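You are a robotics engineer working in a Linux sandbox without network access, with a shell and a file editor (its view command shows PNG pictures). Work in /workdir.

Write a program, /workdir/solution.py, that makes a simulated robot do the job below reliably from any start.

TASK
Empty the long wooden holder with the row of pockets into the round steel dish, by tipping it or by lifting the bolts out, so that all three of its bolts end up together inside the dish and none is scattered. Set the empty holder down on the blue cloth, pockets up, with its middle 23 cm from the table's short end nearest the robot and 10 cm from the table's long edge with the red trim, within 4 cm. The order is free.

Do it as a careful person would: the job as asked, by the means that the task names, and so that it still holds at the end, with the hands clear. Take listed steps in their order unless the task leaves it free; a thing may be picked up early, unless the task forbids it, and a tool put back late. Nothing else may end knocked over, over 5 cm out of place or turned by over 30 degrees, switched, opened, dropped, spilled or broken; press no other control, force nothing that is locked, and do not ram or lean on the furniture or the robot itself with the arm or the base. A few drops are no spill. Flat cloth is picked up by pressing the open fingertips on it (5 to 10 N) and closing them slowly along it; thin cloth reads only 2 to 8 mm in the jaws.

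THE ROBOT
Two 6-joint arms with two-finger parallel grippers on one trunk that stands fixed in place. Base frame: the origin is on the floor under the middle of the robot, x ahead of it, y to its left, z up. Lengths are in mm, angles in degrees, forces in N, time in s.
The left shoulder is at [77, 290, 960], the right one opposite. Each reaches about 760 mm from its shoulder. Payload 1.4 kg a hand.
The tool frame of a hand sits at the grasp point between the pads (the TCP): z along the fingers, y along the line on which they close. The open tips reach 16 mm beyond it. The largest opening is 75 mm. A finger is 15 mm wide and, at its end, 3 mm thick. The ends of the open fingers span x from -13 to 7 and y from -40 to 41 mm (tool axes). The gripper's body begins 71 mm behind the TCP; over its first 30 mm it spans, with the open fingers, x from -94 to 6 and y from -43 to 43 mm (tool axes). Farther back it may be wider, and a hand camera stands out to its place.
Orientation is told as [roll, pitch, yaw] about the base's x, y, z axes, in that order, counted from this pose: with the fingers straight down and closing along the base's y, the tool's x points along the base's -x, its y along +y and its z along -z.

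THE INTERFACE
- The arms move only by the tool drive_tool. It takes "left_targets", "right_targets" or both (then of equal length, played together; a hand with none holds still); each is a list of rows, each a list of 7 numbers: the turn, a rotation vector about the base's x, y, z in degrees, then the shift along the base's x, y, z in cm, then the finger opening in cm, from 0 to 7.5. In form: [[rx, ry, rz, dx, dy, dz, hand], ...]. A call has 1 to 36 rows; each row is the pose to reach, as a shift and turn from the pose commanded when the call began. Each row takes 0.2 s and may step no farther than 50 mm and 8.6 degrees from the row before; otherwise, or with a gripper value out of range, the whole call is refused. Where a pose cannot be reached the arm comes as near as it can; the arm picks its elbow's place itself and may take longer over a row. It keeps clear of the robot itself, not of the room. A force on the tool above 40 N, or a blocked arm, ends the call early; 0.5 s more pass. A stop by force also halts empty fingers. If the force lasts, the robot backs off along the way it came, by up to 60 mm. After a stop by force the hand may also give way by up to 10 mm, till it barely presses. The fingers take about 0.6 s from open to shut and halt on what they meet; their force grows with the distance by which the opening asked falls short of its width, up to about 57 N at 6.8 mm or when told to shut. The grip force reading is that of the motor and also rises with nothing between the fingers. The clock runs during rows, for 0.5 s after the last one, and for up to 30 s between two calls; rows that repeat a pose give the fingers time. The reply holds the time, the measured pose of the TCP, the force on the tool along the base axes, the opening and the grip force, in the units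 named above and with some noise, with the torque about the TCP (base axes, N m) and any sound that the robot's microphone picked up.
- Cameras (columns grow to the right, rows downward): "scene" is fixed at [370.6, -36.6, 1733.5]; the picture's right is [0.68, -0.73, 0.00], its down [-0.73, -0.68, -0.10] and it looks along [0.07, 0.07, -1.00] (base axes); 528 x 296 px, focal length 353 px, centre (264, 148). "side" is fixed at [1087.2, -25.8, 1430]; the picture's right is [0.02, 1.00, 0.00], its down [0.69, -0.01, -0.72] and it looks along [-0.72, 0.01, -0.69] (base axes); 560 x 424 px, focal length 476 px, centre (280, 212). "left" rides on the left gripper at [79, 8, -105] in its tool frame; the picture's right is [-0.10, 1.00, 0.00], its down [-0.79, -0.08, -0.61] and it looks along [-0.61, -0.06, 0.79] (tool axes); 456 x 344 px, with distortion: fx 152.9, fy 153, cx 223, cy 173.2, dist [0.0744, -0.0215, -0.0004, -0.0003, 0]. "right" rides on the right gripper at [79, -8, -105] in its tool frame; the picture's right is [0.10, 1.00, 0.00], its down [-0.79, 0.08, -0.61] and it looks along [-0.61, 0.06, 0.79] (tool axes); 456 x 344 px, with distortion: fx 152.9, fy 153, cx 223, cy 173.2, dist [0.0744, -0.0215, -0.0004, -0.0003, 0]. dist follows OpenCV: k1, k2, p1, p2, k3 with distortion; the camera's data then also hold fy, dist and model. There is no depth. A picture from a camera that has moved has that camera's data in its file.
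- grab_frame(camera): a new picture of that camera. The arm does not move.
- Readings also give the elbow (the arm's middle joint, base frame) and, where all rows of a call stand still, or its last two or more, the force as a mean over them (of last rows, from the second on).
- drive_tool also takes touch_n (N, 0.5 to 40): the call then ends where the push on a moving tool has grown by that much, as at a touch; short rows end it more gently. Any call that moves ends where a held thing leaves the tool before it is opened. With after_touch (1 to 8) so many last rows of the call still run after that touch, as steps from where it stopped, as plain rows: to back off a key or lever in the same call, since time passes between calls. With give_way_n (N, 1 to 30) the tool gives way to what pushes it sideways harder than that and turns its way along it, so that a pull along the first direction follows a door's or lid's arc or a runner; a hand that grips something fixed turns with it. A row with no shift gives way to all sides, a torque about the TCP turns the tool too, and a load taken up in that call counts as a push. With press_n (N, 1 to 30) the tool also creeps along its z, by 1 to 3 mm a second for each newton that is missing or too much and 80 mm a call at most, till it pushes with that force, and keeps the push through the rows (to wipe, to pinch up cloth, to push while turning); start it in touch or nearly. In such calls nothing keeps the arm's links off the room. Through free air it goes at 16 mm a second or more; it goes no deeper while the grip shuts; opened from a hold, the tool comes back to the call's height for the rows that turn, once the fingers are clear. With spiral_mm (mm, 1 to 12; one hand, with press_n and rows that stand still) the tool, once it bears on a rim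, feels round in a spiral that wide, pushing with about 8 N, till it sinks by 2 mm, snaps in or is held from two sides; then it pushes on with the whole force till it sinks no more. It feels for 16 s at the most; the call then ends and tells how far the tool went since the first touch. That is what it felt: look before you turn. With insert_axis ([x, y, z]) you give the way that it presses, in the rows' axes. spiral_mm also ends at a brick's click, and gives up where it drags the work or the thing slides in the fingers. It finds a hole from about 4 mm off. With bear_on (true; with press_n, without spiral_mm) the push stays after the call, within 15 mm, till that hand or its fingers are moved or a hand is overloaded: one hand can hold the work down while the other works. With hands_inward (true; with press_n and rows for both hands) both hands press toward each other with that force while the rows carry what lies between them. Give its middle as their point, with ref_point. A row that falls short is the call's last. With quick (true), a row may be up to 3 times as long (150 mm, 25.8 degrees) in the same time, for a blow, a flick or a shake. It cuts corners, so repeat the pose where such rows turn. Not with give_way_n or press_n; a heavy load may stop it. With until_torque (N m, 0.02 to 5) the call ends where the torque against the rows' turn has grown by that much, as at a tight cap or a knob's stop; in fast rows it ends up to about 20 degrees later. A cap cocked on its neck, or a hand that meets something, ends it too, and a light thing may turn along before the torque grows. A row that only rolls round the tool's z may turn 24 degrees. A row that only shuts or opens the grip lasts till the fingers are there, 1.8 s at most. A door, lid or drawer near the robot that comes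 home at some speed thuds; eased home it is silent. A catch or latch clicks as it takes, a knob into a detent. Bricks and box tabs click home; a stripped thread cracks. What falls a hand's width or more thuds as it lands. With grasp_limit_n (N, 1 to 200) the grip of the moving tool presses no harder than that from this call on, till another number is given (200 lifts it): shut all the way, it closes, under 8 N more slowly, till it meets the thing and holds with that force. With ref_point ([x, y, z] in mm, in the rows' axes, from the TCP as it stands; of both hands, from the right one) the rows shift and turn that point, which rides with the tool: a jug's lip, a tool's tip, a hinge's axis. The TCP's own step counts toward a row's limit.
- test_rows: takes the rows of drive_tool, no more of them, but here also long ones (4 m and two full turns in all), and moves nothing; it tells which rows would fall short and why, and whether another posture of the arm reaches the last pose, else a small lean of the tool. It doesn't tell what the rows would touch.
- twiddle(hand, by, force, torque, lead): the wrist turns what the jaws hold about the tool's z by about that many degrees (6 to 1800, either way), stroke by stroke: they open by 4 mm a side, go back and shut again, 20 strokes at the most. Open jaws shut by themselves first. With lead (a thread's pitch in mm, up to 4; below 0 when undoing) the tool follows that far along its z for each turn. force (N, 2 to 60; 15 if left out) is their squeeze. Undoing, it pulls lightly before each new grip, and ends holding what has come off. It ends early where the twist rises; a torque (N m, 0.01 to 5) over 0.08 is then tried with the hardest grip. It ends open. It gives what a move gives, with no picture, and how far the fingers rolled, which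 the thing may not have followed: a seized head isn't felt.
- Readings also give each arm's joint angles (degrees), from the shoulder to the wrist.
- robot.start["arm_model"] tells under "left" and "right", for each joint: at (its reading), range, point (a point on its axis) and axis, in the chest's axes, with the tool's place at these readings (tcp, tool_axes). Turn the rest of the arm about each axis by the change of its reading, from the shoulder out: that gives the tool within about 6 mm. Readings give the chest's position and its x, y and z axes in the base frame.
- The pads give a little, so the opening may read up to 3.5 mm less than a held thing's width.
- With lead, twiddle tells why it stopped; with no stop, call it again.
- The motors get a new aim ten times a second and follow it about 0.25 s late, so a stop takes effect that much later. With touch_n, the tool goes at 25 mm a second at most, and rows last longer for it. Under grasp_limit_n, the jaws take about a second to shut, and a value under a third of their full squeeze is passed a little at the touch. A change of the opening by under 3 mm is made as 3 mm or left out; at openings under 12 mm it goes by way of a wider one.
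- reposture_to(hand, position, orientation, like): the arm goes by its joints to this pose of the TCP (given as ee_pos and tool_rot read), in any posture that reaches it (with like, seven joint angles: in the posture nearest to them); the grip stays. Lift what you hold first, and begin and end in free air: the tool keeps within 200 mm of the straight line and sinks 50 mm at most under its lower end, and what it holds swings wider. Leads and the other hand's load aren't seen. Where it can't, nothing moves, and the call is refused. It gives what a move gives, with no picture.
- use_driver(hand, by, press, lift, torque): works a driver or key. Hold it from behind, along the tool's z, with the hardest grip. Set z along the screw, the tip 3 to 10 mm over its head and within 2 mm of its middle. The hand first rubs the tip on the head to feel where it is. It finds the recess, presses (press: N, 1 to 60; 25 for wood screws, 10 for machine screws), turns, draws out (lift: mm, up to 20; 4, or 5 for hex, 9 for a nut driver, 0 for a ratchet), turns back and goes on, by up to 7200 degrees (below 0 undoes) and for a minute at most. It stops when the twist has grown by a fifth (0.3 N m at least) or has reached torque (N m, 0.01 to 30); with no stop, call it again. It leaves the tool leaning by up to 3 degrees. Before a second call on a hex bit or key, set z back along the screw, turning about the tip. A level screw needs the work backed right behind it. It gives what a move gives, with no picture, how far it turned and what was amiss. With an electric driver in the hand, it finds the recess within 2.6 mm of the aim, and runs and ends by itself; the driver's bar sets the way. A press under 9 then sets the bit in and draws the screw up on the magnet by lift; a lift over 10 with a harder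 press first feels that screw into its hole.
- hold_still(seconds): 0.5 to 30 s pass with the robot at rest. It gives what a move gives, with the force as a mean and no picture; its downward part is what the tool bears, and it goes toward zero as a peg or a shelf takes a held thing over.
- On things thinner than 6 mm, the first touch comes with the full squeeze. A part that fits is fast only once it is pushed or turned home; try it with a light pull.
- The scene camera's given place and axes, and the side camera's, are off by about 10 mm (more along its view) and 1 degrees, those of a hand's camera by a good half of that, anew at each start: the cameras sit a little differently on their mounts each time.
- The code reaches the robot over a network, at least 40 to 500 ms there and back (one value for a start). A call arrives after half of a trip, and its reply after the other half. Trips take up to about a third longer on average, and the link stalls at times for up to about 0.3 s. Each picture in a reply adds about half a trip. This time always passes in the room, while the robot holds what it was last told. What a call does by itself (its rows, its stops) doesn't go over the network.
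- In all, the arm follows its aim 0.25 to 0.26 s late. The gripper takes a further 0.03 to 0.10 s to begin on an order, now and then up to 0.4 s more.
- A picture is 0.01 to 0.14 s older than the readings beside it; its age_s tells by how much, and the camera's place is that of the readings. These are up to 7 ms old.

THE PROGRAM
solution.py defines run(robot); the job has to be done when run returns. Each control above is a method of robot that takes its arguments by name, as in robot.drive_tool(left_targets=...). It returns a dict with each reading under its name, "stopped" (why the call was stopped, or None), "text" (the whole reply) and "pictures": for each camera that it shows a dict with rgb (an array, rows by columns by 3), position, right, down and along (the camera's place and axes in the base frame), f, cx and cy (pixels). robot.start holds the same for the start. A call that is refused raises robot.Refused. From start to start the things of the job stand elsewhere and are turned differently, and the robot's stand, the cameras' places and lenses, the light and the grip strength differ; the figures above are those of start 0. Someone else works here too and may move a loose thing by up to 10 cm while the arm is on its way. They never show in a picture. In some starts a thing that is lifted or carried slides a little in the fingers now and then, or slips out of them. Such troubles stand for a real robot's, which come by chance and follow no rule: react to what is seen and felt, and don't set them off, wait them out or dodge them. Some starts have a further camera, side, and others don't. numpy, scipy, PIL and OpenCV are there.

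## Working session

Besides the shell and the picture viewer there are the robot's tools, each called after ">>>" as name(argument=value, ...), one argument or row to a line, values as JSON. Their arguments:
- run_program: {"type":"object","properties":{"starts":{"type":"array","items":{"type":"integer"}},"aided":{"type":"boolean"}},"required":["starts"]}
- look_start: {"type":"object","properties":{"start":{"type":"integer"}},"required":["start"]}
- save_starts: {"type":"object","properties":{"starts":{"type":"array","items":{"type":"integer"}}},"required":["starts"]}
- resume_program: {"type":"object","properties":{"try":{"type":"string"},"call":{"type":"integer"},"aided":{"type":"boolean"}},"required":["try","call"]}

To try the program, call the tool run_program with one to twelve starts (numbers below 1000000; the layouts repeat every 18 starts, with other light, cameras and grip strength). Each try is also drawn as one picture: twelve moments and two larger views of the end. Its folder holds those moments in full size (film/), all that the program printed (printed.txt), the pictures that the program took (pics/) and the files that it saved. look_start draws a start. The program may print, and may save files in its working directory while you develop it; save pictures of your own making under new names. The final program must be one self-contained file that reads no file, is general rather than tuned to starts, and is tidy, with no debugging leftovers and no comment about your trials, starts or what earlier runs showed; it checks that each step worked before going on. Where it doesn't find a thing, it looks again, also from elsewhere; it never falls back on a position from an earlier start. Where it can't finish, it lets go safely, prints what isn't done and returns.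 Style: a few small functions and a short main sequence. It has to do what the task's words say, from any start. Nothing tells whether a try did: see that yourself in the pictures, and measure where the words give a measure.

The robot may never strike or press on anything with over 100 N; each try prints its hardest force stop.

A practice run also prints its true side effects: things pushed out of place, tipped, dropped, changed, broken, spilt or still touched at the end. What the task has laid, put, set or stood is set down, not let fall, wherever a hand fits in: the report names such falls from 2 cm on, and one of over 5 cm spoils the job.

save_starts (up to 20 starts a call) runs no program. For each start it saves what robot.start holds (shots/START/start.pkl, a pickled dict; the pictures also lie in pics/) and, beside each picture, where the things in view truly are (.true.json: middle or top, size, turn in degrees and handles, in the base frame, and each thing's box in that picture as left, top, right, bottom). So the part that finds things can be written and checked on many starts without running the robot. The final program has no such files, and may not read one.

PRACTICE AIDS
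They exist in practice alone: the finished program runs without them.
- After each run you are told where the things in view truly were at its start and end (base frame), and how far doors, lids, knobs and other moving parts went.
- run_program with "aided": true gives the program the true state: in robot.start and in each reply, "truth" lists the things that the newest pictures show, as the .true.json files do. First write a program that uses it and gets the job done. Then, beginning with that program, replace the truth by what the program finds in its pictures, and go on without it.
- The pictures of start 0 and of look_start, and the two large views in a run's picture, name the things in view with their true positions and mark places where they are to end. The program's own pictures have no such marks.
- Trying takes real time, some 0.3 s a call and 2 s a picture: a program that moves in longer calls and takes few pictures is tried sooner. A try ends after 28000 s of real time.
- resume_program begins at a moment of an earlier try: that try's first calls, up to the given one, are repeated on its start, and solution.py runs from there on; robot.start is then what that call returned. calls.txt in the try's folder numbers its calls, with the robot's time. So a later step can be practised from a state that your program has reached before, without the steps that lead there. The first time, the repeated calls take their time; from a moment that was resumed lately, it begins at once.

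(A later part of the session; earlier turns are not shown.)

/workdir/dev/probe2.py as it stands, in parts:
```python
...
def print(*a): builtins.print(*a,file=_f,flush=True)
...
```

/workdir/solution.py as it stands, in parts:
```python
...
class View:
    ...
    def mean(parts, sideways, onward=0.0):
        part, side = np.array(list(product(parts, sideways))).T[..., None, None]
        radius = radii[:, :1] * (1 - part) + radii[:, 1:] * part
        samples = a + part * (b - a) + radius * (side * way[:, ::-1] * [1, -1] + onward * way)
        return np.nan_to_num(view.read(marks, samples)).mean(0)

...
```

>>> run_program(
  starts=[212,213,214,215,302,415,530,647,760,873,991,1108],
)

```text
start 212: the program ran to its end; ended at 173 s after 79 calls; force stops 0; side effects: none; picture: runs/020_start212/film.png
truly, at the start (base frame, mm): cone bolt middle [418.0, 105.0, 804.0], turned -45.0 degrees; steel parts dish middle [701.0, 53.0, 781.0], turned 49.0 degrees; cone bolt middle [453.0, 70.0, 804.0], turned -25.0 degrees; sleeved bolt middle [489.0, 35.0, 804.0], turned -5.0 degrees; pocket block middle [506.0, 17.0, 772.0], turned -45.0 degrees; left end of the cloth top [516.0, -21.0, 760.0], turned -45.0 degrees
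truly, at the end (base frame, mm): cone bolt middle [722.0, 96.0, 779.0], turned -116.0 degrees; steel parts dish middle [701.0, 53.0, 781.0], turned 49.0 degrees; cone bolt middle [708.0, 76.0, 779.0], turned -129.0 degrees; sleeved bolt middle [687.0, 58.0, 779.0], turned -143.0 degrees; pocket block middle [440.0, -92.0, 772.0], turned -45.0 degrees; left end of the cloth top [516.0, -21.0, 760.0], turned -45.0 degrees
truly, parts that move: digital scale tare button slides from 0 (shut) to 2 (open) mm: -0 at the start, -0 to -0 on the way, -0 at the end; black-headed key turns from 0 (shut) to 50 (open) degrees: 0 at the start, 0 to 0 on the way, 0 at the end; steel key turns from 0 (shut) to 50 (open) degrees: -0 at the start, -0 to -0 on the way, -0 at the end

start 213: the program ran to its end; ended at 176 s after 77 calls; force stops 0; side effects: none; picture: runs/020_start213/film.png
truly, at the start (base frame, mm): cone bolt middle [504.0, -31.0, 804.0], turned -47.0 degrees; steel parts dish middle [705.0, 2.0, 781.0], turned -45.0 degrees; cone bolt middle [539.0, -68.0, 804.0], turned -27.0 degrees; sleeved bolt middle [573.0, -105.0, 804.0], turned -7.0 degrees; pocket block middle [590.0, -123.0, 772.0], turned -47.0 degrees; left end of the cloth top [516.0, -21.0, 760.0], turned -45.0 degrees
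truly, at the end (base frame, mm): cone bolt middle [732.0, -30.0, 779.0], turned -39.0 degrees; steel parts dish middle [705.0, 2.0, 781.0], turned -45.0 degrees; cone bolt middle [672.0, 34.0, 779.0], turned 160.0 degrees; sleeved bolt middle [672.0, 19.0, 779.0], turned 140.0 degrees; pocket block middle [440.0, -89.0, 772.0], turned -46.0 degrees; left end of the cloth top [516.0, -21.0, 760.0], turned -45.0 degrees
truly, parts that move: digital scale tare button slides from 0 (shut) to 2 (open) mm: -0 at the start, -0 to -0 on the way, -0 at the end; black-headed key turns from 0 (shut) to 50 (open) degrees: 0 at the start, 0 to 0 on the way, 0 at the end; steel key turns from 0 (shut) to 50 (open) degrees: -0 at the start, -0 to -0 on the way, -0 at the end

start 214: the program ran to its end; ended at 190 s after 89 calls; force stops 0; side effects: none; picture: runs/020_start214/film.png
truly, at the start (base frame, mm): cone bolt middle [416.0, 60.0, 804.0], turned -61.0 degrees; steel parts dish middle [641.0, 66.0, 781.0], turned -45.0 degrees; cone bolt middle [440.0, 16.0, 804.0], turned -41.0 degrees; sleeved bolt middle [464.0, -28.0, 804.0], turned -21.0 degrees; pocket block middle [476.0, -50.0, 772.0], turned -61.0 degrees; left end of the cloth top [552.0, -56.0, 760.0], turned -45.0 degrees
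truly, at the end (base frame, mm): cone bolt middle [663.0, 108.0, 779.0], turned 59.0 degrees; steel parts dish middle [641.0, 66.0, 781.0], turned -45.0 degrees; cone bolt middle [625.0, 95.0, 779.0], turned -77.0 degrees; sleeved bolt middle [629.0, 80.0, 779.0], turned 107.0 degrees; pocket block middle [473.0, -126.0, 772.0], turned -45.0 degrees; left end of the cloth top [552.0, -56.0, 760.0], turned -45.0 degrees
truly, parts that move: digital scale tare button slides from 0 (shut) to 2 (open) mm: -0 at the start, -0 to -0 on the way, -0 at the end; black-headed key turns from 0 (shut) to 50 (open) degrees: 0 at the start, 0 to 0 on the way, 0 at the end; steel key turns from 0 (shut) to 50 (open) degrees: -0 at the start, -0 to -0 on the way, -0 at the end

start 215: the program ran to its end; ended at 180 s after 83 calls; force stops 0; side effects: none; picture: runs/020_start215/film.png
truly, at the start (base frame, mm): cone bolt middle [430.0, 77.0, 804.0], turned -48.0 degrees; steel parts dish middle [682.0, 77.0, 781.0], turned -147.0 degrees; cone bolt middle [463.0, 40.0, 804.0], turned -28.0 degrees; sleeved bolt middle [497.0, 3.0, 804.0], turned -8.0 degrees; pocket block middle [513.0, -15.0, 772.0], turned -48.0 degrees; left end of the cloth top [516.0, -21.0, 760.0], turned -45.0 degrees; digital scale tare button middle [624.0, 216.0, 779.0], slid to -0.0 (shut 0.0, open 2.0)
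truly, at the end (base frame, mm): cone bolt middle [687.0, 92.0, 779.0], turned -112.0 degrees; steel parts dish middle [682.0, 77.0, 781.0], turned -147.0 degrees; cone bolt middle [675.0, 82.0, 779.0], turned -120.0 degrees; sleeved bolt middle [682.0, 63.0, 784.0], turned -48.0 degrees; pocket block middle [441.0, -96.0, 772.0], turned -45.0 degrees; left end of the cloth top [516.0, -21.0, 760.0], turned -45.0 degrees
truly, parts that move: digital scale tare button slides from 0 (shut) to 2 (open) mm: -0 at the start, -0 to -0 on the way, -0 at the end; black-headed key turns from 0 (shut) to 50 (open) degrees: 0 at the start, 0 to 0 on the way, 0 at the end; steel key turns from 0 (shut) to 50 (open) degrees: -0 at the start, -0 to -0 on the way, -0 at the end

start 302: the program ran to its end; ended at 276 s after 112 calls; force stops 0; side effects: none; picture: runs/020_start302/film.png
truly, at the start (base frame, mm): cone bolt middle [418.0, 106.0, 804.0], turned -45.0 degrees; steel parts dish middle [701.0, 53.0, 781.0], turned 49.0 degrees; cone bolt middle [453.0, 70.0, 804.0], turned -25.0 degrees; sleeved bolt middle [489.0, 35.0, 804.0], turned -5.0 degrees; pocket block middle [506.0, 17.0, 772.0], turned -45.0 degrees; left end of the cloth top [516.0, -21.0, 760.0], turned -45.0 degrees
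truly, at the end (base frame, mm): cone bolt middle [708.0, 100.0, 779.0], turned 76.0 degrees; steel parts dish middle [701.0, 53.0, 781.0], turned 49.0 degrees; cone bolt middle [697.0, 65.0, 779.0], turned 64.0 degrees; sleeved bolt middle [655.0, 47.0, 779.0], turned -169.0 degrees; pocket block middle [437.0, -91.0, 772.0], turned -45.0 degrees; left end of the cloth top [516.0, -21.0, 760.0], turned -45.0 degrees
truly, parts that move: digital scale tare button slides from 0 (shut) to 2 (open) mm: -0 at the start, -0 to -0 on the way, -0 at the end; black-headed key turns from 0 (shut) to 50 (open) degrees: 0 at the start, 0 to 0 on the way, 0 at the end; steel key turns from 0 (shut) to 50 (open) degrees: -0 at the start, -0 to -0 on the way, -0 at the end
Trying again: a move ended early (stopped in row 12 (left hand): the held thing left the tool; the commanded pose is now the measured one).
Trying again: a move ended early (stopped in row 8 (right hand): the held thing left the tool; the commanded pose is now the measured one).

start 415: the program ran to its end; ended at 202 s after 93 calls; force stops 0; side effects: none; picture: runs/020_start415/film.png
truly, at the start (base frame, mm): cone bolt middle [399.0, 74.0, 804.0], turned -54.0 degrees; steel parts dish middle [625.0, 82.0, 781.0], turned -45.0 degrees; cone bolt middle [428.0, 34.0, 804.0], turned -34.0 degrees; sleeved bolt middle [458.0, -7.0, 804.0], turned -14.0 degrees; pocket block middle [472.0, -27.0, 772.0], turned -54.0 degrees; left end of the cloth top [552.0, -57.0, 760.0], turned -45.0 degrees; digital scale tare button middle [646.0, 194.0, 779.0], slid to -0.0 (shut 0.0, open 2.0)
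truly, at the end (base frame, mm): cone bolt middle [616.0, 80.0, 779.0], turned -131.0 degrees; steel parts dish middle [625.0, 82.0, 781.0], turned -45.0 degrees; cone bolt middle [599.0, 120.0, 779.0], turned 95.0 degrees; sleeved bolt middle [628.0, 88.0, 779.0], turned 54.0 degrees; pocket block middle [480.0, -124.0, 772.0], turned -45.0 degrees; left end of the cloth top [552.0, -57.0, 760.0], turned -45.0 degrees
truly, parts that move: digital scale tare button slides from 0 (shut) to 2 (open) mm: -0 at the start, -0 to -0 on the way, -0 at the end; black-headed key turns from 0 (shut) to 50 (open) degrees: 0 at the start, 0 to 0 on the way, 0 at the end; steel key turns from 0 (shut) to 50 (open) degrees: -0 at the start, -0 to -0 on the way, -0 at the end

start 530: the program ran to its end; ended at 171 s after 78 calls; force stops 0; side effects: none; picture: runs/020_start530/film.png
truly, at the start (base frame, mm): cone bolt middle [490.0, -59.0, 804.0], turned -34.0 degrees; steel parts dish middle [719.0, -12.0, 781.0], turned -45.0 degrees; cone bolt middle [531.0, -87.0, 804.0], turned -14.0 degrees; sleeved bolt middle [573.0, -115.0, 804.0], turned 6.0 degrees; pocket block middle [593.0, -129.0, 772.0], turned -34.0 degrees; left end of the cloth top [552.0, -56.0, 760.0], turned -45.0 degrees
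truly, at the end (base frame, mm): cone bolt middle [713.0, 24.0, 779.0], turned 97.0 degrees; steel parts dish middle [719.0, -12.0, 781.0], turned -45.0 degrees; cone bolt middle [709.0, -19.0, 779.0], turned -59.0 degrees; sleeved bolt middle [704.0, -38.0, 784.0], turned 50.0 degrees; pocket block middle [475.0, -126.0, 772.0], turned -45.0 degrees; left end of the cloth top [552.0, -56.0, 760.0], turned -45.0 degrees
truly, parts that move: digital scale tare button slides from 0 (shut) to 2 (open) mm: -0 at the start, -0 to -0 on the way, -0 at the end; black-headed key turns from 0 (shut) to 50 (open) degrees: 0 at the start, 0 to 0 on the way, 0 at the end; steel key turns from 0 (shut) to 50 (open) degrees: -0 at the start, -0 to -0 on the way, -0 at the end

start 647: the program ran to its end; ended at 175 s after 82 calls; force stops 0; side effects: none; picture: runs/020_start647/film.png
truly, at the start (base frame, mm): cone bolt middle [430.0, 77.0, 804.0], turned -48.0 degrees; steel parts dish middle [682.0, 77.0, 781.0], turned -147.0 degrees; cone bolt middle [463.0, 40.0, 804.0], turned -28.0 degrees; sleeved bolt middle [497.0, 3.0, 804.0], turned -8.0 degrees; pocket block middle [513.0, -15.0, 772.0], turned -48.0 degrees; left end of the cloth top [516.0, -21.0, 760.0], turned -45.0 degrees; digital scale tare button middle [624.0, 216.0, 779.0], slid to -0.0 (shut 0.0, open 2.0)
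truly, at the end (base frame, mm): cone bolt middle [681.0, 78.0, 779.0], turned -142.0 degrees; steel parts dish middle [682.0, 77.0, 781.0], turned -147.0 degrees; cone bolt middle [689.0, 115.0, 779.0], turned 78.0 degrees; sleeved bolt middle [670.0, 74.0, 784.0], turned -113.0 degrees; pocket block middle [441.0, -97.0, 772.0], turned -45.0 degrees; left end of the cloth top [516.0, -21.0, 760.0], turned -45.0 degrees
truly, parts that move: digital scale tare button slides from 0 (shut) to 2 (open) mm: -0 at the start, -0 to -0 on the way, -0 at the end; black-headed key turns from 0 (shut) to 50 (open) degrees: 0 at the start, 0 to 0 on the way, 0 at the end; steel key turns from 0 (shut) to 50 (open) degrees: -0 at the start, -0 to -0 on the way, -0 at the end

start 760: the program ran to its end; ended at 175 s after 82 calls; force stops 0; side effects: none; picture: runs/020_start760/film.png
truly, at the start (base frame, mm): cone bolt middle [429.0, 99.0, 804.0], turned -89.0 degrees; steel parts dish middle [611.0, -130.0, 781.0], turned -99.0 degrees; cone bolt middle [430.0, 49.0, 804.0], turned -69.0 degrees; sleeved bolt middle [431.0, -1.0, 804.0], turned -49.0 degrees; pocket block middle [432.0, -26.0, 772.0], turned -89.0 degrees; left end of the cloth top [400.0, 20.0, 760.0], turned -90.0 degrees; key bunch middle [287.0, -328.0, 767.0], turned -90.0 degrees; black-headed key middle [341.0, -326.0, 763.0], turned to 0.0 degrees (shut 0.0, open 50.0); steel key middle [323.0, -346.0, 766.0], turned to -0.0 degrees (shut 0.0, open 50.0); expansion sleeve middle [570.0, -295.0, 766.0], turned 18.0 degrees; expansion sleeve middle [588.0, -310.0, 788.0], turned -159.0 degrees; expansion sleeve middle [593.0, -288.0, 777.0], turned -65.0 degrees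; expansion sleeve middle [600.0, -300.0, 788.0], turned 16.0 degrees; expansion sleeve middle [516.0, -396.0, 777.0], turned 146.0 degrees; expansion sleeve middle [449.0, -437.0, 766.0], turned 165.0 degrees; expansion sleeve middle [405.0, -456.0, 766.0], turned 127.0 degrees
truly, at the end (base frame, mm): cone bolt middle [634.0, -90.0, 779.0], turned -175.0 degrees; steel parts dish middle [611.0, -130.0, 781.0], turned -99.0 degrees; cone bolt middle [613.0, -125.0, 779.0], turned -168.0 degrees; sleeved bolt middle [597.0, -129.0, 784.0], turned -112.0 degrees; pocket block middle [302.0, 20.0, 772.0], turned -90.0 degrees; left end of the cloth top [400.0, 20.0, 760.0], turned -90.0 degrees; expansion sleeve middle [268.0, -535.0, 766.0], turned -87.0 degrees; expansion sleeve middle [276.0, -557.0, 766.0], turned 91.0 degrees; flat washer middle [317.0, -471.0, 761.0], turned 153.0 degrees; flat washer middle [321.0, -536.0, 767.0], turned 174.0 degrees; flat washer middle [317.0, -527.0, 764.0], turned 120.0 degrees; flat washer middle [337.0, -535.0, 772.0], turned 125.0 degrees; flat washer middle [320.0, -502.0, 761.0], turned -20.0 degrees; flat washer middle [324.0, -521.0, 764.0], turned -40.0 degrees; expansion sleeve middle [278.0, -570.0, 766.0], turned 89.0 degrees; flat washer middle [351.0, -529.0, 774.0], turned -57.0 degrees
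truly, parts that move: black-headed key turns from 0 (shut) to 50 (open) degrees: 0 at the start, 0 to 0 on the way, 0 at the end; steel key turns from 0 (shut) to 50 (open) degrees: -0 at the start, -0 to -0 on the way, -0 at the end; digital scale tare button slides from 0 (shut) to 2 (open) mm: -0 at the start, -0 to -0 on the way, -0 at the end

start 873: the program ran to its end; ended at 205 s after 79 calls; force stops 0; side effects: none; picture: runs/020_start873/film.png
truly, at the start (base frame, mm): cone bolt middle [494.0, 83.0, 804.0], turned -75.0 degrees; steel parts dish middle [701.0, -100.0, 781.0], turned -90.0 degrees; cone bolt middle [507.0, 34.0, 804.0], turned -55.0 degrees; sleeved bolt middle [520.0, -14.0, 804.0], turned -35.0 degrees; pocket block middle [527.0, -38.0, 772.0], turned -75.0 degrees; left end of the cloth top [500.0, -80.0, 760.0], turned -90.0 degrees; key bunch middle [387.0, -428.0, 767.0], turned -90.0 degrees; black-headed key middle [441.0, -426.0, 763.0], turned to 0.0 degrees (shut 0.0, open 50.0); steel key middle [423.0, -446.0, 766.0], turned to -0.0 degrees (shut 0.0, open 50.0)
truly, at the end (base frame, mm): cone bolt middle [718.0, -142.0, 779.0], turned -65.0 degrees; steel parts dish middle [701.0, -100.0, 781.0], turned -90.0 degrees; cone bolt middle [707.0, -130.0, 779.0], turned 104.0 degrees; sleeved bolt middle [664.0, -68.0, 779.0], turned -43.0 degrees; pocket block middle [394.0, -86.0, 772.0], turned -91.0 degrees; left end of the cloth top [500.0, -80.0, 760.0], turned -90.0 degrees; key bunch middle [387.0, -428.0, 767.0], turned -90.0 degrees; steel key middle [423.0, -446.0, 766.0], turned to -0.0 degrees (shut 0.0, open 50.0); expansion sleeve middle [368.0, -635.0, 766.0], turned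 -87.0 degrees; flat washer middle [417.0, -571.0, 761.0], turned 153.0 degrees; black-headed key middle [441.0, -426.0, 763.0], turned to 0.0 degrees (shut 0.0, open 50.0); expansion sleeve middle [376.0, -657.0, 766.0], turned 91.0 degrees; expansion sleeve middle [378.0, -670.0, 766.0], turned 89.0 degrees; expansion sleeve middle [381.0, -685.0, 766.0], turned 89.0 degrees; expansion sleeve middle [378.0, -700.0, 766.0], turned 90.0 degrees; expansion sleeve middle [505.0, -556.0, 766.0], turned 127.0 degrees
truly, parts that move: black-headed key turns from 0 (shut) to 50 (open) degrees: 0 at the start, 0 to 0 on the way, 0 at the end; steel key turns from 0 (shut) to 50 (open) degrees: -0 at the start, -0 to -0 on the way, -0 at the end; digital scale tare button slides from 0 (shut) to 2 (open) mm: -0 at the start, -0 to -0 on the way, -0 at the end

start 991: the program ran to its end; ended at 212 s after 85 calls; force stops 0; side effects: none; picture: runs/020_start991/film.png
truly, at the start (base frame, mm): cone bolt middle [399.0, 74.0, 804.0], turned -54.0 degrees; steel parts dish middle [625.0, 82.0, 781.0], turned -45.0 degrees; cone bolt middle [428.0, 34.0, 804.0], turned -34.0 degrees; sleeved bolt middle [458.0, -6.0, 804.0], turned -14.0 degrees; pocket block middle [472.0, -27.0, 772.0], turned -54.0 degrees; left end of the cloth top [552.0, -56.0, 760.0], turned -45.0 degrees; digital scale tare button middle [646.0, 195.0, 779.0], slid to -0.0 (shut 0.0, open 2.0)
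truly, at the end (base frame, mm): cone bolt middle [657.0, 119.0, 779.0], turned 39.0 degrees; steel parts dish middle [625.0, 82.0, 781.0], turned -45.0 degrees; cone bolt middle [601.0, 120.0, 779.0], turned 118.0 degrees; sleeved bolt middle [612.0, 96.0, 779.0], turned 105.0 degrees; pocket block middle [482.0, -124.0, 772.0], turned -46.0 degrees; left end of the cloth top [552.0, -56.0, 760.0], turned -45.0 degrees
truly, parts that move: digital scale tare button slides from 0 (shut) to 2 (open) mm: -0 at the start, -0 to -0 on the way, -0 at the end; black-headed key turns from 0 (shut) to 50 (open) degrees: 0 at the start, 0 to 0 on the way, 0 at the end; steel key turns from 0 (shut) to 50 (open) degrees: -0 at the start, -0 to -0 on the way, -0 at the end

start 1108: the program ran to its end; ended at 212 s after 86 calls; force stops 0; side effects: none; picture: runs/020_start1108/film.png
truly, at the start (base frame, mm): cone bolt middle [448.0, -24.0, 804.0], turned -33.0 degrees; steel parts dish middle [646.0, 61.0, 781.0], turned -45.0 degrees; cone bolt middle [490.0, -51.0, 804.0], turned -13.0 degrees; sleeved bolt middle [532.0, -78.0, 804.0], turned 7.0 degrees; pocket block middle [553.0, -92.0, 772.0], turned -33.0 degrees; left end of the cloth top [552.0, -57.0, 760.0], turned -45.0 degrees
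truly, at the end (base frame, mm): cone bolt middle [652.0, 14.0, 779.0], turned 102.0 degrees; steel parts dish middle [646.0, 61.0, 781.0], turned -45.0 degrees; cone bolt middle [603.0, 78.0, 779.0], turned 154.0 degrees; sleeved bolt middle [650.0, 52.0, 779.0], turned -16.0 degrees; pocket block middle [483.0, -128.0, 772.0], turned -45.0 degrees; left end of the cloth top [552.0, -57.0, 760.0], turned -45.0 degrees
truly, parts that move: digital scale tare button slides from 0 (shut) to 2 (open) mm: -0 at the start, -0 to -0 on the way, -0 at the end; black-headed key turns from 0 (shut) to 50 (open) degrees: 0 at the start, 0 to 0 on the way, 0 at the end; steel key turns from 0 (shut) to 50 (open) degrees: -0 at the start, -0 to -0 on the way, -0 at the end
```

```bash
cd /workdir && cmp solution.py runs/020_start302/solution.py && cmp solution.py runs/019_start200/solution.py && echo "same file as tried" && grep -c "" solution.py && grep -n "open(\|pickle\|truth" solution.py; python3 - <<'EOF'
import numpy as np
# start: cloth top, cloth turn, holder, dish, bolts (true places at the end)
R={200:((450,70),-90,(348,74),(600,-108),[(629,-70),(563,-108),(594,-120)]),
201:((516,-21),-45,(445,-92),(714,-7),[(712,-47),(705,20),(699,-11)]),
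202:((400,20),-90,(304,23),(611,-130),[(637,-101),(621,-107),(600,-122)]),
203:((622,-56),-45,(543,-125),(703,75),[(737,106),(655,71),(703,39)]),
204:((552,-56),-45,(479,-124),(739,25),[(754,69),(699,5),(727,35)]),
205:((552,-56),-45,(472,-124),(713,12),[(741,46),(713,22),(712,6)]),
206:((552,-57),-45,(472,-128),(719,-12),[(695,0),(724,-47),(716,-31)]),
207:((500,-80),-90,(398,-85),(701,-100),[(711,-90),(726,-102),(702,-97)]),
208:((552,-56),-45,(480,-128),(646,61),[(634,60),(625,71),(620,21)]),
209:((516,-21),-45,(441,-90),(672,106),[(683,145),(647,92),(652,129)]),
210:((516,-21),-45,(441,-91),(655,77),[(679,119),(669,112),(659,99)]),
211:((516,-21),-45,(441,-95),(724,-17),[(702,-6),(702,-21),(683,10)]),
212:((516,-21),-45,(440,-92),(701,53),[(722,96),(708,76),(687,58)]),
213:((516,-21),-45,(440,-89),(705,2),[(732,-30),(672,34),(672,19)]),
214:((552,-56),-45,(473,-126),(641,66),[(663,108),(625,95),(629,80)]),
215:((516,-21),-45,(441,-96),(682,77),[(687,92),(675,82),(682,63)]),
302:((516,-21),-45,(437,-91),(701,53),[(708,100),(697,65),(655,47)]),
415:((552,-57),-45,(480,-124),(625,82),[(616,80),(599,120),(628,88)]),
530:((552,-56),-45,(475,-126),(719,-12),[(713,24),(709,-19),(704,-38)]),
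647:((516,-21),-45,(441,-97),(682,77),[(681,78),(689,115),(670,74)]),
760:((400,20),-90,(302,20),(611,-130),[(634,-90),(613,-125),(597,-129)]),
873:((500,-80),-90,(394,-86),(701,-100),[(718,-142),(707,-130),(664,-68)]),
991:((552,-56),-45,(482,-124),(625,82),[(657,119),(601,120),(612,96)]),
1108:((552,-57),-45,(483,-128),(646,61),[(652,14),(603,78),(650,52)])}
H=[];B=[]
for k,(c,y,h,d,b) in R.items():
    a=np.radians(y);g=np.array(c)+110*np.array([np.sin(a),-np.cos(a)])
    H.append(np.linalg.norm(g-h));B.append(np.linalg.norm(np.array(b)-d,axis=1).max())
print(len(R),'tries; holder off goal, mm: max %.1f mean %.1f; bolt from dish middle, max %.1f (rim 73.5)'%(max(H),np.mean(H),max(B)))
EOF
for r in runs/019_* runs/020_*; do [ -s $r/printed.txt ] && { echo $r; cat $r/printed.txt; }; done; cut -c1-80 runs/020_start302/calls.txt | sed -n 58,112p | tr '\n' ';'
```

```text
same file as tried
1314
24 tries; holder off goal, mm: max 14.3 mean 8.8; bolt from dish middle, max 49.1 (rim 73.5)
runs/019_start201
Trying again: a move ended early (stopped in row 9 (right hand): the held thing left the tool; the commanded pose is now the measured one).
Trying again: the holder is not where it was.
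runs/019_start203
Trying again: a move ended early (stopped in row 14 (left hand): the held thing left the tool; the commanded pose is now the measured one).
runs/020_start302
Trying again: a move ended early (stopped in row 12 (left hand): the held thing left the tool; the commanded pose is now the measured one).
Trying again: a move ended early (stopped in row 8 (right hand): the held thing left the tool; the commanded pose is now the measured one).
58 140.9 s drive_tool;59 143.4 s drive_tool;60 149.3 s drive_tool;61 149.8 s grab_frame;62 155.4 s drive_tool;63 155.9 s grab_frame;64 159.2 s drive_tool;65 159.6 s grab_frame;66 163.0 s drive_tool;67 165.0 s drive_tool;68 168.4 s drive_tool;69 170.1 s drive_tool;70 173.0 s drive_tool;71 175.3 s drive_tool;72 177.3 s drive_tool;73 180.9 s drive_tool;74 182.6 s drive_tool;75 185.9 s drive_tool;76 191.0 s drive_tool;77 192.1 s reposture_to;78 192.4 s grab_frame;79 197.9 s drive_tool;80 198.2 s grab_frame;81 201.6 s drive_tool;82 201.9 s grab_frame;83 205.7 s drive_tool;84 207.6 s drive_tool;85 209.6 s drive_tool;86 213.1 s drive_tool;87 215.2 s drive_tool;88 218.1 s drive_tool;89 220.4 s drive_tool;90 223.0 s drive_tool;91 224.7 s drive_tool;92 228.5 s drive_tool;93 232.6 s drive_tool;94 233.7 s reposture_to;95 234.0 s grab_frame;96 239.3 s drive_tool;97 239.7 s grab_frame;98 242.8 s drive_tool;99 243.2 s grab_frame;100 246.8 s drive_tool;101 248.9 s drive_tool;102 252.2 s drive_tool;103 253.8 s drive_tool;104 256.6 s drive_tool;105 258.9 s drive_tool;106 261.1 s drive_tool;107 264.2 s drive_tool;108 266.3 s drive_tool;109 268.6 s drive_tool;110 271.6 s drive_tool;111 275.7 s drive_tool;112 276.1 s grab_frame;
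```

View /workdir/runs/020_start302/film.png

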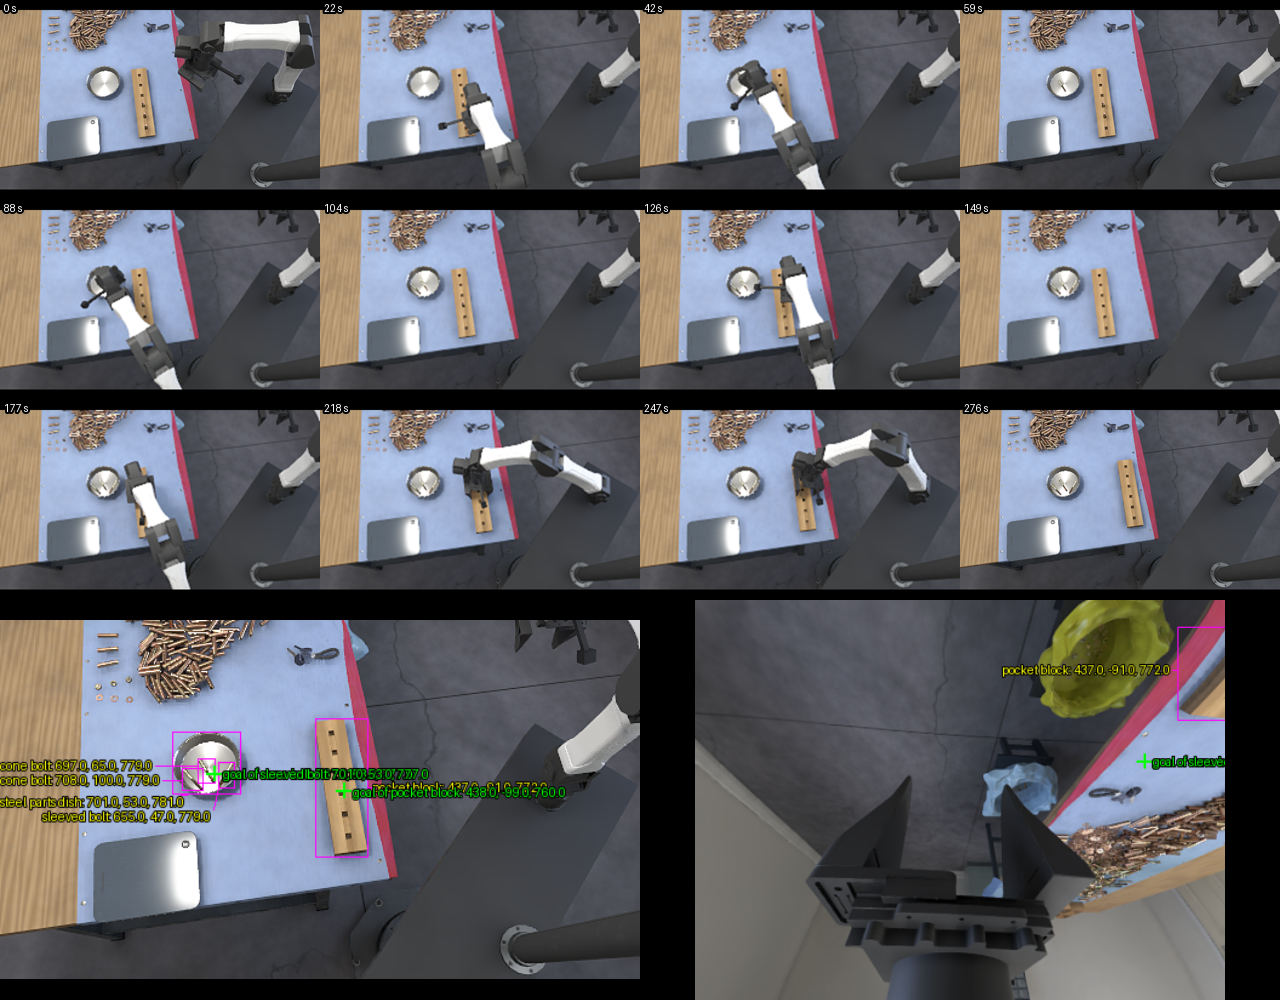

